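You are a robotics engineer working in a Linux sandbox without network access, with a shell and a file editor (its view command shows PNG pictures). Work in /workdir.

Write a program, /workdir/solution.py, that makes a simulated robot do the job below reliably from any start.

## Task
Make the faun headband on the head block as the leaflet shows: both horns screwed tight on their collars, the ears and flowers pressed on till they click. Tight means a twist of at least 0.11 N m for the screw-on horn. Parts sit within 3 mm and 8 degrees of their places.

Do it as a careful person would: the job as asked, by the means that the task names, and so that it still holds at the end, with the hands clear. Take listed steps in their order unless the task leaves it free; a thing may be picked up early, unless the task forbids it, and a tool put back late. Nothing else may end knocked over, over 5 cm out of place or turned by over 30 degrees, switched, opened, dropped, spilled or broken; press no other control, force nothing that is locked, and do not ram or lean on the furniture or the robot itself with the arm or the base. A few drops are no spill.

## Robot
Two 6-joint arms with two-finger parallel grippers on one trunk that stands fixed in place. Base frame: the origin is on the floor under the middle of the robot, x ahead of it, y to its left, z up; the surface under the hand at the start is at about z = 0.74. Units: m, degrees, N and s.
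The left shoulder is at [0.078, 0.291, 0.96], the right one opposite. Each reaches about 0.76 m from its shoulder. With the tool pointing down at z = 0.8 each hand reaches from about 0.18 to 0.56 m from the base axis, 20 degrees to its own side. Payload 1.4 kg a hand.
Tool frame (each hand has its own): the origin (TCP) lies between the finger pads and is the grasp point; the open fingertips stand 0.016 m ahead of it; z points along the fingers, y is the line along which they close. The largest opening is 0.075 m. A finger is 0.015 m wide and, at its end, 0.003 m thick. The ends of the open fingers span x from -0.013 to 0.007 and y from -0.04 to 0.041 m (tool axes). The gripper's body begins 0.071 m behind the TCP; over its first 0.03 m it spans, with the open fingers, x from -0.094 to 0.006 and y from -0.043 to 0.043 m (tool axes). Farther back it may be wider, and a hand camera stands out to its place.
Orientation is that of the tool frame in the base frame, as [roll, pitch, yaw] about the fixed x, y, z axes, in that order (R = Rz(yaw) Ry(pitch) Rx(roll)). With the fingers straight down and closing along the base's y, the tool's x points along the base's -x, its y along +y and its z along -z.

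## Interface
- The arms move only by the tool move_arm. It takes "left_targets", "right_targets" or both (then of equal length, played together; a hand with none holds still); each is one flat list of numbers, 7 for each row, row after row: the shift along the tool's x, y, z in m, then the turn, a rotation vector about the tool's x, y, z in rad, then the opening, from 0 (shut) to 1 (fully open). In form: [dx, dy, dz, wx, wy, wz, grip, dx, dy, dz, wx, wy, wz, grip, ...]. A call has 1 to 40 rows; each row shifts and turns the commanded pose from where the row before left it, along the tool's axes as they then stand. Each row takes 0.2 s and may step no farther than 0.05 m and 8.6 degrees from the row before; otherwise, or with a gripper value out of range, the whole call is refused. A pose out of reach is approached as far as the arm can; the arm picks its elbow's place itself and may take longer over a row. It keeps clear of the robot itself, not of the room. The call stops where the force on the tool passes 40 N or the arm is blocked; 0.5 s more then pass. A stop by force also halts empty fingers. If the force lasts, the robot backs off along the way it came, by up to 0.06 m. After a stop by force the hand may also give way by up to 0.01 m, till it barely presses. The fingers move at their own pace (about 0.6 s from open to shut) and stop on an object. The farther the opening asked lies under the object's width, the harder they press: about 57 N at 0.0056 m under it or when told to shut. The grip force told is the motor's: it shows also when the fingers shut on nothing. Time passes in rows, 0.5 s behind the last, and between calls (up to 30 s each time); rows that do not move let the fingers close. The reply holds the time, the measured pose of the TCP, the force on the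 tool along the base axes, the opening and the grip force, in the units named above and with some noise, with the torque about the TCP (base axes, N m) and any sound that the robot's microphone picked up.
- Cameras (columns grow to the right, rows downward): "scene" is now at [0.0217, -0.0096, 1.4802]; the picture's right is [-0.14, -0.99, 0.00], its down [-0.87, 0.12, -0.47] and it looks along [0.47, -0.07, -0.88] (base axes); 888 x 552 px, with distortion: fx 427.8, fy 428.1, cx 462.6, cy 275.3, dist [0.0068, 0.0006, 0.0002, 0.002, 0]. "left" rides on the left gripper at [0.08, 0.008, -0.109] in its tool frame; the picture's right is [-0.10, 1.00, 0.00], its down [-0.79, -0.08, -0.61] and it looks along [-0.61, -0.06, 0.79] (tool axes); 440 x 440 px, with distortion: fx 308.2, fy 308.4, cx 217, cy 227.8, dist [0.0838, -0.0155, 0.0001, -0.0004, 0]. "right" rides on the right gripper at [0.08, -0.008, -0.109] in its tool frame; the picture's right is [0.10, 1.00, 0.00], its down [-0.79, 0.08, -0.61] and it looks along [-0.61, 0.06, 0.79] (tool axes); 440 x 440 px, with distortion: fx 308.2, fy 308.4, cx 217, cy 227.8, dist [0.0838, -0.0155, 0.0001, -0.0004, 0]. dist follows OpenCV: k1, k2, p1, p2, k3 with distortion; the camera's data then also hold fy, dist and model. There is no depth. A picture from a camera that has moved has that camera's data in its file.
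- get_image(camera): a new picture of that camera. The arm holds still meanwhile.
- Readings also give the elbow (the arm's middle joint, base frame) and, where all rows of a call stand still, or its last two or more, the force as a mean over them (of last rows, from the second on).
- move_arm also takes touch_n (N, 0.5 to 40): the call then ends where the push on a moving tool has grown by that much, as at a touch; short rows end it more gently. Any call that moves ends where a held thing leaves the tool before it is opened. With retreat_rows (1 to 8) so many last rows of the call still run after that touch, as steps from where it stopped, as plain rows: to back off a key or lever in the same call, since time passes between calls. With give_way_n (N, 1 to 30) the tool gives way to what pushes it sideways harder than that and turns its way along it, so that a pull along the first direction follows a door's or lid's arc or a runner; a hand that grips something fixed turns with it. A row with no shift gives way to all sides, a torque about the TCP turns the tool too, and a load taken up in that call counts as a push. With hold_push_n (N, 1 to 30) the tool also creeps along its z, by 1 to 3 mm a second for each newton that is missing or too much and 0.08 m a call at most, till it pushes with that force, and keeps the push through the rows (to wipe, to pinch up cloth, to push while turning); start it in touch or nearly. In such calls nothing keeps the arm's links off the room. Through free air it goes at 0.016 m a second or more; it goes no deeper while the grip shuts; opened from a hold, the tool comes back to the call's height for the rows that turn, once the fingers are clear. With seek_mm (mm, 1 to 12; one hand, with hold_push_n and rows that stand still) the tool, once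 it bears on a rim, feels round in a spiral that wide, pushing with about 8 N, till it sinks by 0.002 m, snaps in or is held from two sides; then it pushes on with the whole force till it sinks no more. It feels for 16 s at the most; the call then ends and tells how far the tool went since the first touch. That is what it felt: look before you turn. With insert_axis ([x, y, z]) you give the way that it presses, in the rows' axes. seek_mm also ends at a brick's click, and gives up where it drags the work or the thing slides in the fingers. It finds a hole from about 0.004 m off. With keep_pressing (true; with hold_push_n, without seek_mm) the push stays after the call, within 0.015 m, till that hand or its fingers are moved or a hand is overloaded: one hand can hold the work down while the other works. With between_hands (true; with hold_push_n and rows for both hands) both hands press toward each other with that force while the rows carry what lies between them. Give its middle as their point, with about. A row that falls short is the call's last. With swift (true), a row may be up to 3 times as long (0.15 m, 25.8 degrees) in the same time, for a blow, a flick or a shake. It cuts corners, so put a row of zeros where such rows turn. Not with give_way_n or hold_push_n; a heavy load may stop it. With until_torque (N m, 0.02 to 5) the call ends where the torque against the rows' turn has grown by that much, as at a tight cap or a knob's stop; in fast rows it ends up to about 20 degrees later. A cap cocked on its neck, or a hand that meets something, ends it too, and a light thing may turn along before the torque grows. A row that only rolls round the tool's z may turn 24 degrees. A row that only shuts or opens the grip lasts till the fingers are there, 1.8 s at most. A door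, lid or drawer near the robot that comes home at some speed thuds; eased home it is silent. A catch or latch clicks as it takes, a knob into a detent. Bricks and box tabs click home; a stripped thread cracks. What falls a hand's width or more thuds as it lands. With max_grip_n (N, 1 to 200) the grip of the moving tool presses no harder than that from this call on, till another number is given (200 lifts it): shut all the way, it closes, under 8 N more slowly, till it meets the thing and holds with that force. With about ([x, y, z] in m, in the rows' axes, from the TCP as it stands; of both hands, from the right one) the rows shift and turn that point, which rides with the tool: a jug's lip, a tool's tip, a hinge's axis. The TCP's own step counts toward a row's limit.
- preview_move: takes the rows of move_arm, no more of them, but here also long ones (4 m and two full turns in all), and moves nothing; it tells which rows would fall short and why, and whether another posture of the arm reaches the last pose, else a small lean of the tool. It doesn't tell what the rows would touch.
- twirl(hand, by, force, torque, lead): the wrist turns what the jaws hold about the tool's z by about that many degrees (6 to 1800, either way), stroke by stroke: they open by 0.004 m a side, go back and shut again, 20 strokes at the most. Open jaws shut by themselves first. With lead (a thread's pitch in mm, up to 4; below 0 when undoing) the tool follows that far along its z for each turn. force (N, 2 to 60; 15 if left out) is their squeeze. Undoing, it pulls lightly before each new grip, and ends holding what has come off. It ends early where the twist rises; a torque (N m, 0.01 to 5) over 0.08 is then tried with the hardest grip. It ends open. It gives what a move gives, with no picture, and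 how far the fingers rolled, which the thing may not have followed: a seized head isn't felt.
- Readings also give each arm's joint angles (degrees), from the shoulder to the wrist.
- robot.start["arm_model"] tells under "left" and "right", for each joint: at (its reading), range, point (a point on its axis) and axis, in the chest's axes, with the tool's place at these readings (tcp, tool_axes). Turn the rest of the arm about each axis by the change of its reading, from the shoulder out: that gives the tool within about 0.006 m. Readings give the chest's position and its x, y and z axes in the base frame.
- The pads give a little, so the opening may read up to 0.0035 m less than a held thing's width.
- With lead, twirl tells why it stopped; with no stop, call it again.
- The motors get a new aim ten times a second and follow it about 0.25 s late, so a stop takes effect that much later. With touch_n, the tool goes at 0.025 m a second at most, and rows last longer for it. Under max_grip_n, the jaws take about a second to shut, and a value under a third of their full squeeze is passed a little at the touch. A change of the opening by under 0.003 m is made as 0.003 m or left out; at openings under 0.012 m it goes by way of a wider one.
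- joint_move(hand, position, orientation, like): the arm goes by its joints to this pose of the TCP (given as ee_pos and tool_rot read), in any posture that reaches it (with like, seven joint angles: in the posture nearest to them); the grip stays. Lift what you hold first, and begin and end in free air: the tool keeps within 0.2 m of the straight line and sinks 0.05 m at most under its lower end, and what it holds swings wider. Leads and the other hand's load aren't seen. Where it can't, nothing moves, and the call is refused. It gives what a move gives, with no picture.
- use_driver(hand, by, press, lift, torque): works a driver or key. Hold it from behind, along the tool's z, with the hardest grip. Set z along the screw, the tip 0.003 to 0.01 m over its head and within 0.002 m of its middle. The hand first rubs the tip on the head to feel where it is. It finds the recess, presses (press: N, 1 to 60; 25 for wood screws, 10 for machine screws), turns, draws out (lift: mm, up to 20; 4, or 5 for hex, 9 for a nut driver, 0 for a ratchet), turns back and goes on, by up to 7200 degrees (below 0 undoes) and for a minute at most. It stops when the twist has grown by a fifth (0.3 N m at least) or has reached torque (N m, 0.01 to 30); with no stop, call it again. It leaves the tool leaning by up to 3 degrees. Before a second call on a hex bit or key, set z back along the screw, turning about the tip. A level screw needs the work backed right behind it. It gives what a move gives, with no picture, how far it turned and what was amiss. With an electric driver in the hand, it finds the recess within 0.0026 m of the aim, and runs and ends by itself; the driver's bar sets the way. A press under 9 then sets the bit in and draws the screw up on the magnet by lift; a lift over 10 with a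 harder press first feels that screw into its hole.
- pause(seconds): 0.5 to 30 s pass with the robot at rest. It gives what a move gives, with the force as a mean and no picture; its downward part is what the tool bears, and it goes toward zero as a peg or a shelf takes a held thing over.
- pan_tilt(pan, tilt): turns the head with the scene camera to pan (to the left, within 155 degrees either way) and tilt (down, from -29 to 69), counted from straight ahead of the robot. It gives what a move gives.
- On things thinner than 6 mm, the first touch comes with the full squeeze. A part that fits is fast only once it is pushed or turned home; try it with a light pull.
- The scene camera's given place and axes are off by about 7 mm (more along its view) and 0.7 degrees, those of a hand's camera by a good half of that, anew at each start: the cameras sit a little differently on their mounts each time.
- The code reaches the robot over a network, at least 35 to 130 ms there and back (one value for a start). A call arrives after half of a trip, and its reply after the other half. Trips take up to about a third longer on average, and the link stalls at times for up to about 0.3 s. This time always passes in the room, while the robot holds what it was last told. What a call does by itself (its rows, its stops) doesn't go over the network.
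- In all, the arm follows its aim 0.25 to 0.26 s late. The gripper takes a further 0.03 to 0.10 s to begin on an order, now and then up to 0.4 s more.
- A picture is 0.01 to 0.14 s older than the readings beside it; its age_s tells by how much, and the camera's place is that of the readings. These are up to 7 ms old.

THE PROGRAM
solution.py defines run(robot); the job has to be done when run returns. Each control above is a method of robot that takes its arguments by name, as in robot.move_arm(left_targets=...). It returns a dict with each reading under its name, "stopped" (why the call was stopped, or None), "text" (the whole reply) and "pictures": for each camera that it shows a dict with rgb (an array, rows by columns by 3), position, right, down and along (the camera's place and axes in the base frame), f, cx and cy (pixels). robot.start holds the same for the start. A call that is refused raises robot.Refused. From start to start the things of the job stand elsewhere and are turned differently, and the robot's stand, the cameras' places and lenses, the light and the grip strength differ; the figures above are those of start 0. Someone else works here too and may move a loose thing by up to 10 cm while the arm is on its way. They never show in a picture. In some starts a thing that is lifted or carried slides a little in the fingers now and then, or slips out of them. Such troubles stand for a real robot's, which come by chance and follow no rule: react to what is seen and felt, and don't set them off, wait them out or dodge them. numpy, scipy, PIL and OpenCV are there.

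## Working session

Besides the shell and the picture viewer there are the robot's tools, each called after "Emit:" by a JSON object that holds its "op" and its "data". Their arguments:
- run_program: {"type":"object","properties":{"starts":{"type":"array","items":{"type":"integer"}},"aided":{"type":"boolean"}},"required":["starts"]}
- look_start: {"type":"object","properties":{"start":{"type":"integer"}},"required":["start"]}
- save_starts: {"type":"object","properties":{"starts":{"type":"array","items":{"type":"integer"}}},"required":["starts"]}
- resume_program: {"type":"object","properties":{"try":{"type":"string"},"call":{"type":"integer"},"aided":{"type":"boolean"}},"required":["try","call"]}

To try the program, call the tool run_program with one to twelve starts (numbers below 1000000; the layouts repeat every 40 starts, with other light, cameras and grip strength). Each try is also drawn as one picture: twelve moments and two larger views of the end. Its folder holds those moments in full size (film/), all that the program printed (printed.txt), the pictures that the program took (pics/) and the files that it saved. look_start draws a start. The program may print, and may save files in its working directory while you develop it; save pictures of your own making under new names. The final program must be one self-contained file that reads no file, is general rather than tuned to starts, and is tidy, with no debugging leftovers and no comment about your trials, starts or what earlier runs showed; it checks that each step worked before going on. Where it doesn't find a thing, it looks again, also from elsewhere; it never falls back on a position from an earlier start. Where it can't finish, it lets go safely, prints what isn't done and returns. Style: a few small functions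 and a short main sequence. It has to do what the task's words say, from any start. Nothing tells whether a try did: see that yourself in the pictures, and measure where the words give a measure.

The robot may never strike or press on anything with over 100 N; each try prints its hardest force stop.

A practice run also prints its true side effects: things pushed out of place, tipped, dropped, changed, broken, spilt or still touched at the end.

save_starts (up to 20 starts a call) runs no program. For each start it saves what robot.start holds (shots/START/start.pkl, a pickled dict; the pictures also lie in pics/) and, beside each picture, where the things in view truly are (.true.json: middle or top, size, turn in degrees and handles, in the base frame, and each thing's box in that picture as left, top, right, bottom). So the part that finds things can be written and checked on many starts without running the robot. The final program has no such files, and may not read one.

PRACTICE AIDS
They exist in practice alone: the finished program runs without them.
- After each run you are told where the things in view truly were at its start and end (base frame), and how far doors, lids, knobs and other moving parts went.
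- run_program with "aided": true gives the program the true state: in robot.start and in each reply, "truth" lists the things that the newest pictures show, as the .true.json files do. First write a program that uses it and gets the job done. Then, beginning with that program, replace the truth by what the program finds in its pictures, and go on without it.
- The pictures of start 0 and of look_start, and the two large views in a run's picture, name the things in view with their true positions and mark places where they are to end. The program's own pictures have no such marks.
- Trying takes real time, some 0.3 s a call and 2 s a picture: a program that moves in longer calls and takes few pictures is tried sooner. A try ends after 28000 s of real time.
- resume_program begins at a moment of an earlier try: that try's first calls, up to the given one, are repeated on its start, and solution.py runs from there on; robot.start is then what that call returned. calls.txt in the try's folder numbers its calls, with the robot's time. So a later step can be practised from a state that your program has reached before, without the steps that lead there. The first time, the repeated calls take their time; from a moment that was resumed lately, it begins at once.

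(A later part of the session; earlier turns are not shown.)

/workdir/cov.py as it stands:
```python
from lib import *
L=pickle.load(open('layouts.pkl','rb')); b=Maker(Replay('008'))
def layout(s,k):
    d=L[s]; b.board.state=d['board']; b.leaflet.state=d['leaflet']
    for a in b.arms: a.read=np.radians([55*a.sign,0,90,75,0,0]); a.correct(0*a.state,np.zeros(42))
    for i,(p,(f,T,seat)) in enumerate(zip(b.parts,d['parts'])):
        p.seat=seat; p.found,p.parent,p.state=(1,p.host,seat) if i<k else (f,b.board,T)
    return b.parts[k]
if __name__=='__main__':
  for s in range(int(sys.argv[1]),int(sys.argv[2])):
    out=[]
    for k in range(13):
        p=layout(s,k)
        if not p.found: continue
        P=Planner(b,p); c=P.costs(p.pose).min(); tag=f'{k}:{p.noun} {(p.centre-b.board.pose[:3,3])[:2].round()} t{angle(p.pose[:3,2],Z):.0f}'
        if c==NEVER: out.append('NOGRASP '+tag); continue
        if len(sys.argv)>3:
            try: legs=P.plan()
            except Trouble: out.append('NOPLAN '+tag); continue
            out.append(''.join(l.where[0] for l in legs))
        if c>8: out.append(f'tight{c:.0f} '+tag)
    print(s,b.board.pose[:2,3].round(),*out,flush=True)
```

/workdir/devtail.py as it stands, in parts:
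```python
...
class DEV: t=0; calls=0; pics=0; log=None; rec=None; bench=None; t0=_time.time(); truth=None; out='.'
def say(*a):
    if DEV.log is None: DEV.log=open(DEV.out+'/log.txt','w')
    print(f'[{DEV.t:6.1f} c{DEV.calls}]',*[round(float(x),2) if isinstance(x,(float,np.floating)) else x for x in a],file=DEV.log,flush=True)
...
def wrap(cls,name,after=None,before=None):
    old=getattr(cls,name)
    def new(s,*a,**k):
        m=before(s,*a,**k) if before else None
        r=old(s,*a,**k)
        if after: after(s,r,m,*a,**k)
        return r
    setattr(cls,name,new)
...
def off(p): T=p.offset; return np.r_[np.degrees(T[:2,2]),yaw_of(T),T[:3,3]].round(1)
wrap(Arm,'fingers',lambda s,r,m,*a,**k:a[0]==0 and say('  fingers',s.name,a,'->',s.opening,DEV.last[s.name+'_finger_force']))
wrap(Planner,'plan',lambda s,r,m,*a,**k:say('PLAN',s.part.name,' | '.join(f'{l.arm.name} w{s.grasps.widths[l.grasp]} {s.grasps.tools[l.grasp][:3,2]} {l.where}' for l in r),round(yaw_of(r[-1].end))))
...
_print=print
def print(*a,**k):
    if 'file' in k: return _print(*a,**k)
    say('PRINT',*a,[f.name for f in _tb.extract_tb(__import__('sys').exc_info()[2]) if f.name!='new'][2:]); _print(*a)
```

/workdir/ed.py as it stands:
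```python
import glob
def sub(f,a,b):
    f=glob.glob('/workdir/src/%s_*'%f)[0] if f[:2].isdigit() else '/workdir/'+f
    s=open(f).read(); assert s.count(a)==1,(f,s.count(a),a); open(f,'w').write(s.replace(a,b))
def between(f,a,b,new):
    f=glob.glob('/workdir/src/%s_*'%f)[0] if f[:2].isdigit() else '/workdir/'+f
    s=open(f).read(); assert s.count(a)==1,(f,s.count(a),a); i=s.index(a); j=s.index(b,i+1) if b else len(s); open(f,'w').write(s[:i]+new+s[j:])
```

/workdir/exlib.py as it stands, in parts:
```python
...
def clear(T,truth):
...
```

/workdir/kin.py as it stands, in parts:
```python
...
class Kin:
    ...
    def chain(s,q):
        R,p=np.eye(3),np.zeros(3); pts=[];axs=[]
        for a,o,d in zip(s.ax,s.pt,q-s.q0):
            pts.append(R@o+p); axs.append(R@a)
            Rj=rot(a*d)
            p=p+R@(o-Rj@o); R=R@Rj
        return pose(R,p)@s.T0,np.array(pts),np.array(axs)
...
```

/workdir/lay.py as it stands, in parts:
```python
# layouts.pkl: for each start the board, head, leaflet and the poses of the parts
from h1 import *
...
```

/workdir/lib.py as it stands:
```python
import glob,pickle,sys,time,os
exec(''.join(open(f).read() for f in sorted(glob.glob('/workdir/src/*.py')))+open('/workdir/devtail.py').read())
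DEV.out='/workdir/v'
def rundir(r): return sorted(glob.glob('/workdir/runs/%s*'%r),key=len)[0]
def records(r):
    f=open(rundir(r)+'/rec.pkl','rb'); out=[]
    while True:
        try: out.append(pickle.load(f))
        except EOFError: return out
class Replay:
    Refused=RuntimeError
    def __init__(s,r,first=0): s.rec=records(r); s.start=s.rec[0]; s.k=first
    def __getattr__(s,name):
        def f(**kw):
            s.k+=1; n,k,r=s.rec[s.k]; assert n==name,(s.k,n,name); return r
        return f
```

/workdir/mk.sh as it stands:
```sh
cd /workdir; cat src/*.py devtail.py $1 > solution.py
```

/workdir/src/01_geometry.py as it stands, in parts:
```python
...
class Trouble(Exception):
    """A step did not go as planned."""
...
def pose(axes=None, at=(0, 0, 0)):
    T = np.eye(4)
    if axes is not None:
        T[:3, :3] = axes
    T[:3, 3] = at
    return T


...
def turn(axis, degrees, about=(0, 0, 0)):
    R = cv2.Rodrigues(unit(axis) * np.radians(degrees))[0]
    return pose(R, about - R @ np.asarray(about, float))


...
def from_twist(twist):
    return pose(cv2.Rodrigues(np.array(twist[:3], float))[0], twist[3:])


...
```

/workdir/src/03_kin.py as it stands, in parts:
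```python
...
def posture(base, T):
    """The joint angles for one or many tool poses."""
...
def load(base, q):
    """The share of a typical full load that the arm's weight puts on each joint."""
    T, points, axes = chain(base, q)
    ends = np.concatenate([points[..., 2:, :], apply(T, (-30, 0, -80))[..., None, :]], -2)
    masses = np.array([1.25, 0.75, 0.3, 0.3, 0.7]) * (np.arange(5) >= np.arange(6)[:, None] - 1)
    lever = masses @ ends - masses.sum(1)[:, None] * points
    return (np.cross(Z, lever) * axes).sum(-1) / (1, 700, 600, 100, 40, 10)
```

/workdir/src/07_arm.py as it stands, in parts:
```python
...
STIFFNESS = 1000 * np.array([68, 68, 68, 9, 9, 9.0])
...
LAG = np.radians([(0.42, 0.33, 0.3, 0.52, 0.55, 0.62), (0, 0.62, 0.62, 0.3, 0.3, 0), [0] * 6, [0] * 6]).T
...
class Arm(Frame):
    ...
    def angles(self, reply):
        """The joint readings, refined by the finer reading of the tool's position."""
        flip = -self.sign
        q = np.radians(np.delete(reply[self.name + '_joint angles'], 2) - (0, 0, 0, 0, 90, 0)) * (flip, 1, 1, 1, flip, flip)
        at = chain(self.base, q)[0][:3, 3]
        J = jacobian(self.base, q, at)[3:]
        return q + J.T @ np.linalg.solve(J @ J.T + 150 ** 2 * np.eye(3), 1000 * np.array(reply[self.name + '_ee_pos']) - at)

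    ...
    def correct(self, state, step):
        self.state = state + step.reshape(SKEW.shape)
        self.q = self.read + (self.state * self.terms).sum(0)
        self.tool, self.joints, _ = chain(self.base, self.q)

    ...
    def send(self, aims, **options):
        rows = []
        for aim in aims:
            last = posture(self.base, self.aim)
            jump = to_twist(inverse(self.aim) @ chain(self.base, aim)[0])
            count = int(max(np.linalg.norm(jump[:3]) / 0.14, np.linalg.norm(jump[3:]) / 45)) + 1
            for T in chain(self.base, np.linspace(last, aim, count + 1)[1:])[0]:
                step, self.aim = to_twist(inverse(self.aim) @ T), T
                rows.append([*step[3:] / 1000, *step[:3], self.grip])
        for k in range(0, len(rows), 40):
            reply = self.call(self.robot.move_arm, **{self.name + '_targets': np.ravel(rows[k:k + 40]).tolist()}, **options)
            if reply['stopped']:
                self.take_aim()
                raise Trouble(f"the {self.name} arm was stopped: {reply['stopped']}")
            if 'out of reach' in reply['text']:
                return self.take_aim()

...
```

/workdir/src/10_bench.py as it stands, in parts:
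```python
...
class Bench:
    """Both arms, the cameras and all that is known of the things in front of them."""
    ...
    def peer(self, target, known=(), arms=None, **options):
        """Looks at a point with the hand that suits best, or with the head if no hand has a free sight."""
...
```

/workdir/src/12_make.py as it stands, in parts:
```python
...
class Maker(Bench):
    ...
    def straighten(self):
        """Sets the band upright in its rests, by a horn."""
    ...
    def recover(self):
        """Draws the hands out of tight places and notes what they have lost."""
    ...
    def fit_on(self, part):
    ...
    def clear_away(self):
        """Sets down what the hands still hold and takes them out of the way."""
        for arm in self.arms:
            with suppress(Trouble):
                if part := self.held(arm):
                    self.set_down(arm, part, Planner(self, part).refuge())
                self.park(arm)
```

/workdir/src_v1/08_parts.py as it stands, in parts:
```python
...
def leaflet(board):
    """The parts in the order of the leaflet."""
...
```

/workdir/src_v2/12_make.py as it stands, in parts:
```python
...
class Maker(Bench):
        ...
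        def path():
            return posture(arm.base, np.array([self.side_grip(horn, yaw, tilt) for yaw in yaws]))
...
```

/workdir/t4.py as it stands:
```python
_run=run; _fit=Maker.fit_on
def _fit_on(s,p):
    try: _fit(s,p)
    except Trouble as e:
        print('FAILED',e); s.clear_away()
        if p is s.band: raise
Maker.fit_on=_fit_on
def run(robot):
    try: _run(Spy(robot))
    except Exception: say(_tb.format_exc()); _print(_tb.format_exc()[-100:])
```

```bash
cd /workdir && grep -h "PLAN" runs/021_start{0,1,13,14}/log.txt runs/017_start*/log.txt | grep -E "horn|ear" | tr -s ' ' | cut -c1-230 | head -40; cat cov2.py
```

```text
[ 359.4 c173] PLAN right horn right w32 [0. 1. 0.] seat 0
[ 375.6 c182] PLAN right horn right w32 [-0.03 1. -0. ] table | right w32 [ 0. 0.97 -0.26] seat 0
[ 409.8 c192] PLAN right horn right w32 [ 0. 0.97 -0.26] seat 0
[ 432.4 c205] PLAN right horn right w32 [-0. 0.96 -0.26] seat 0
[ 428.5 c191] PLAN right horn right w32 [-0.25 0.93 0.26] table | right w32 [ 0. 0.97 -0.26] seat 0
[ 458.8 c201] PLAN right horn right w32 [-0.25 0.92 0.29] table | right w32 [ 0. 0.97 -0.26] seat 0
[ 488.7 c211] PLAN right horn right w32 [ 0. 0.97 -0.26] seat 0
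[ 513.7 c224] PLAN right horn right w32 [-0.05 0.97 -0.24] seat 0
[2554.7 c986] PLAN left horn left w32 [ 0.61 0.35 -0.71] table | left w32 [ 0.75 0.43 -0.5 ] seat 0
[2596.7 c997] PLAN left horn left w32 [ 0.5 0.34 -0.79] table | left w32 [ 0.68 0.18 -0.71] seat 0
[2640.6 c1007] PLAN left horn left w32 [ 0.26 0.97 -0. ] air | right w23 [-0.4 0.05 -0.91] air | left w32 [ 0.84 0.48 -0.26] seat 0
[2680.9 c1018] PLAN left horn left w32 [ 0.29 0.96 -0.04] air | right w23 [-0.4 0.05 -0.91] air | left w32 [ 0.84 0.48 -0.26] seat 0
[2713.7 c1023] PLAN left horn right w23 [ 0.26 -0. -0.97] table | right w32 [ 0.5 0.5 -0.71] seat 0
[2759.9 c1039] PLAN left horn right w23 [ 0.26 0.06 -0.96] table | right w32 [ 0.5 0.5 -0.71] seat 0
[2805.3 c1049] PLAN left horn right w23 [-0.1 0.97 -0.24] air | left w32 [ 0.68 -0.68 -0.26] seat 0
[2849.7 c1062] PLAN left horn right w23 [-0.02 0.96 -0.26] air | left w32 [ 0.68 -0.68 -0.26] seat 0
[2885.2 c1067] PLAN left horn left w32 [ 0.43 -0.75 -0.5 ] seat 0
[2915.0 c1081] PLAN left horn right w23 [-0.04 0.96 -0.26] air | left w32 [ 0.68 -0.68 -0.26] seat 0
[2951.3 c1087] PLAN left horn left w32 [ 0.84 -0.48 -0.26] seat 0
[2980.4 c1100] PLAN left horn left w32 [ 0.84 -0.47 -0.25] seat 0
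[ 498.0 c249] PLAN right horn right w32 [-0.97 0.26 0. ] table | right w23 [-0.87 0.41 -0.25] air | left w32 [ 0.93 -0.25 -0.26] seat 0
[ 531.9 c261] PLAN right horn right w32 [-0.96 0.27 0.01] table | right w23 [-0.87 0.41 -0.25] air | left w32 [ 0.93 -0.25 -0.26] seat 0
[ 562.1 c271] PLAN right horn right w32 [-0.84 0.22 0.5 ] air | left w23 [-0.28 0.17 -0.95] air | right w32 [ 0.93 0.25 -0.26] seat 0
[ 589.6 c280] PLAN right horn right w32 [-0.87 0.22 0.43] air | left w23 [-0.28 0.17 -0.95] air | right w32 [ 0.93 0.25 -0.26] seat 0
[ 617.8 c286] PLAN right horn left w23 [-0.28 -0.17 -0.95] air | right w32 [0.97 0.26 0. ] seat 0
[ 652.8 c298] PLAN right horn left w23 [-0.28 -0.11 -0.95] air | right w32 [0.97 0.26 0. ] seat 0
[ 678.2 c303] PLAN right horn right w32 [ 0.93 0.25 -0.26] seat 0
[ 706.2 c317] PLAN right horn right w32 [ 0.96 0.25 -0.09] seat 0
[ 437.4 c199] PLAN right horn right w32 [ 0. 0.97 -0.26] table | right w32 [ 0. 0.97 -0.26] seat 0
[ 465.6 c208] PLAN right horn right w32 [ 0.04 0.97 -0.25] table | right w32 [ 0. 0.97 -0.26] seat 0
[ 498.5 c218] PLAN right horn right w32 [ 0.25 0.93 -0.26] seat 0
[ 518.1 c228] PLAN right horn right w32 [ 0.26 0.95 -0.19] seat 0
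[2095.2 c861] PLAN left horn right w32 [ 0.22 0.84 -0.5 ] air | left w23 [ 0.03 -0.57 -0.82] air | right w32 [ 0.84 0.48 -0.26] seat 0
[2136.1 c874] PLAN left horn right w32 [ 0.15 0.86 -0.49] air | left w23 [ 0.03 -0.57 -0.82] air | right w32 [ 0.84 0.48 -0.26] seat 0
[2169.8 c878] PLAN left horn left w23 [-0.31 -0.04 -0.95] table | right w32 [ 0.22 0.13 -0.97] seat 0
[2216.2 c892] PLAN left horn left w23 [-0.33 -0.05 -0.94] table | right w32 [ 0.22 0.13 -0.97] seat 0
[2283.5 c908] PLAN left horn left w32 [-0.93 0.25 0.26] air | right w23 [ 0.03 0.57 -0.82] air | left w32 [ 0.48 -0.84 -0.26] seat 0
[2348.0 c928] PLAN left horn left w32 [-0.87 0. 0.5 ] air | right w23 [ 0.03 0.57 -0.82] air | left w32 [ 0.48 -0.84 -0.26] seat 0
[2383.7 c938] PLAN left horn left w32 [-0.87 -0.03 0.48] air | right w23 [ 0.03 0.57 -0.82] air | left w32 [ 0.48 -0.84 -0.26] seat 0
[2413.7 c943] PLAN left horn right w23 [-0.31 0.04 -0.95] air | left w32 [ 0.97 -0. -0.26] seat 0
from cov import *
for s in range(int(sys.argv[1]),int(sys.argv[2])):
    for k in range(13):
        p=layout(s,k)
        if not p.found or Planner(b,p).costs(p.pose).min()<NEVER: continue
        t0=time.time(); P=Planner(b,p,p.kind.askew); c=P.costs(p.pose); a,g=np.unravel_index(c.argmin(),c.shape)
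        print(s,k,p.noun,(p.centre-b.board.pose[:3,3])[:2].round(),c.shape[1],(c<NEVER).sum(),c.min().round(1),'risk',P.grasps.risks[g].round(1),'w',P.grasps.widths[g],(p.pose@P.grasps.tools[g])[:3,1:3].T.ravel(),f'{time.time()-t0:.0f}s')
        if c.min()<NEVER: continue
        W={'mounted':b.parts[:k],'loose':b.parts[k:],'leaflet':[b.leaflet],'head':[b.head]+b.parts[:k],'pegs':[b.board]}
        r={n:P.costs(p.pose,space=b.space(p,*b.arms,*w)).min() for n,w in W.items()}
        print('     ',{n:round(c) for n,c in r.items() if c<NEVER})
```

```bash
cd /workdir && cat > fake.py <<'EOF'
# dry run with an ideal robot and ideal sight: python fake.py start firstpart lastpart
from lib import *
L=pickle.load(open('layouts.pkl','rb')); s=int(sys.argv[1]); DEV.out=f'/workdir/v/fake{s}'; os.makedirs(DEV.out,exist_ok=True)
class Fake:
    Refused=RuntimeError
    def __init__(f): f.start=records('022')[0]; f.t=0; f.w={'left':75,'right':75}; f.n=0
    def reply(f):
        r=dict(stopped=None,text='heard: click' if DEV.pushing else '',t=f.t); DEV.t=f.t; DEV.calls+=1
        for a in b.arms:
            q=posture(a.base,f.T[a.name]); fl=-a.sign
            r[a.name+'_joint angles']=np.insert(np.degrees(q)*(fl,1,1,1,fl,fl)+(0,0,0,0,90,0),2,0); r[a.name+'_ee_pos']=chain(a.base,q)[0][:3,3]/1000; r[a.name+'_width']=f.w[a.name]/1000; r[a.name+'_finger_force']=0
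        DEV.last=r; return r
    def joint_move(f,**k): return f.reply()
    def move_arm(f,**k):
        for a in b.arms:
            for row in np.reshape(k.get(a.name+'_targets',[]),(-1,7)):
                f.T[a.name]=f.T[a.name]@from_twist([*row[3:6],*row[:3]*1000]); f.t+=.2
                f.w[a.name]=row[6]*75 if row[6]>0 else min(f.w[a.name],f.width.get(a.name,0))
        f.t+=.7; return f.reply()
LAG*=0; STIFFNESS*=100
f=Fake(); b=Maker(f); d=L[s]; b.board.state=d['board']; b.leaflet.state=d['leaflet']; f.width={}
for a in b.arms: a.read=np.radians([55*a.sign,0,90,75,0,0]); a.correct(0*a.state,np.zeros(42)); a.aim=a.pose
f.T={a.name:a.pose for a in b.arms}; first,last=int(sys.argv[2]),int(sys.argv[3])
for p,(fo,T,seat) in zip(b.parts,d['parts']): p.seat=seat; p.down=-T[2,:3]; p.found,p.parent,p.state=fo,b.board,T
nouns=[p.noun for p in b.parts]; b.parts.sort(key=lambda p:(nouns.index(p.noun),-p.seat[1,3]))
for p in b.parts[:first]: p.found,p.parent,p.state,p.done=1,p.host,p.seat,True
class V:
    def __init__(v,c): v.eye=c.pose[:3,3]; f.t+=2; f.n+=1; say(' look',c.name)
    def shows(v,t): return True
Bench.look=lambda s,c:V(c)
def insp(s,p): s.peer(p.centre,[s.peer(p.centre,subject=p).eye],subject=p)
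Bench.inspect=insp
def nosearch(s,p): raise Trouble('nowhere')
Bench.search=nosearch
wrap(Maker,'pinch',None,lambda s,a,p,t,w,fo:f.width.update({a.name:w-1}))
wrap(Maker,'poke',None,lambda s,p:f.width.clear())
def _st(s,a,h,t,testing): f.width[a.name]=31; h.state=h.seat
wrap(Maker,'stroke',None,_st)
t0=time.time()
for p in b.parts[first:last+1]:
    t=f.t
    try: b.fit_on(p)
    except Trouble as e: print(s,'FAILED',e); b.clear_away(); p.found,p.parent,p.state,p.done=1,p.host,p.seat,True
    _print(f'{p.noun[:3]}{f.t-t:.0f}',end=' ',flush=True)
if last==12: b.band.state=b.band.state@turn(Y,3); b.straighten(); b.clear_away()
_print('|',s,'t',round(f.t),'looks',f.n,'cpu',round(time.time()-t0))
EOF
python - <<'EOF'
import sys; sys.path.insert(0,'/workdir')
from ed import *
sub('t4.py',"    except Trouble as e:\n        print('FAILED',e); s.clear_away()","    except Exception as e:\n        print('FAILED',repr(e)); say(_tb.format_exc()[-400:] if not isinstance(e,Trouble) else ''); s.recover(); s.clear_away()")
EOF
(timeout 570 python fake.py 1 0 12 > v/f1.txt 2>&1 &  timeout 570 python fake.py 3 0 12 > v/f3.txt 2>&1; wait); tail -n 20 v/f1.txt v/f3.txt
```

```text
==> v/f1.txt <==
Traceback (most recent call last):
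  File "/workdir/fake.py", line 44, in <module>
    _print(f'{p.noun[:3]}{f.t-t:.0f}',end=' ',flush=True)
    ^^^^^^
NameError: name '_print' is not defined. Did you mean: 'print'?

==> v/f3.txt <==
Traceback (most recent call last):
  File "/workdir/fake.py", line 44, in <module>
    _print(f'{p.noun[:3]}{f.t-t:.0f}',end=' ',flush=True)
    ^^^^^^
NameError: name '_print' is not defined. Did you mean: 'print'?
```

```bash
cd /workdir && sed -i 's/^from lib import \*$/from lib import *\nfrom lib import _print/' fake.py && (timeout 570 python fake.py 1 0 12 > v/f1.txt 2>&1 &  timeout 570 python fake.py 3 0 12 > v/f3.txt 2>&1; wait); tail -n 20 v/f1.txt v/f3.txt
```

```text
==> v/f1.txt <==
hea116 col77 col76 hor596 hor610 Traceback (most recent call last):
  File "/workdir/fake.py", line 43, in <module>
    try: b.fit_on(p)
         ~~~~~~~~^^^
  File "<string>", line 1945, in new
  File "<string>", line 1877, in fit_on
  File "<string>", line 1851, in advance
  File "<string>", line 1945, in new
  File "<string>", line 1733, in poke
  File "<string>", line 1945, in new
  File "<string>", line 1721, in press
  File "<string>", line 1945, in new
  File "<string>", line 964, in push
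  File "<string>", line 1946, in new
  File "<string>", line 2008, in <lambda>
KeyError: 'left_ft_force'

==> v/f3.txt <==
hea78 col128 col132 hor619 hor608 Traceback (most recent call last):
  File "/workdir/fake.py", line 43, in <module>
    try: b.fit_on(p)
         ~~~~~~~~^^^
  File "<string>", line 1945, in new
  File "<string>", line 1877, in fit_on
  File "<string>", line 1851, in advance
  File "<string>", line 1945, in new
  File "<string>", line 1733, in poke
  File "<string>", line 1945, in new
  File "<string>", line 1721, in press
  File "<string>", line 1945, in new
  File "<string>", line 964, in push
  File "<string>", line 1946, in new
  File "<string>", line 2008, in <lambda>
KeyError: 'left_ft_force'
```

```bash
cd /workdir && sed -i "s/r\[a.name+'_finger_force'\]=0/r[a.name+'_finger_force']=r[a.name+'_ft_force']=0/" fake.py && (timeout 570 python fake.py 1 5 12 > v/f1.txt 2>&1 &  timeout 570 python fake.py 3 5 12 > v/f3.txt 2>&1; wait); tail -n 20 v/f1.txt v/f3.txt
```

```text
==> v/f1.txt <==
ear195 ear202 pin79 pin93 dai85 dai90 sun84 red82 | 1 t 946 looks 156 cpu 124

==> v/f3.txt <==
ear209 ear148 pin91 pin79 dai126 dai83 sun104 red78 | 3 t 955 looks 155 cpu 155
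```

```bash
cd /workdir && sh mk.sh t4.py && python -c "import solution" && rm -rf src_023 && cp -r src src_023
```

```text
(no output)
```

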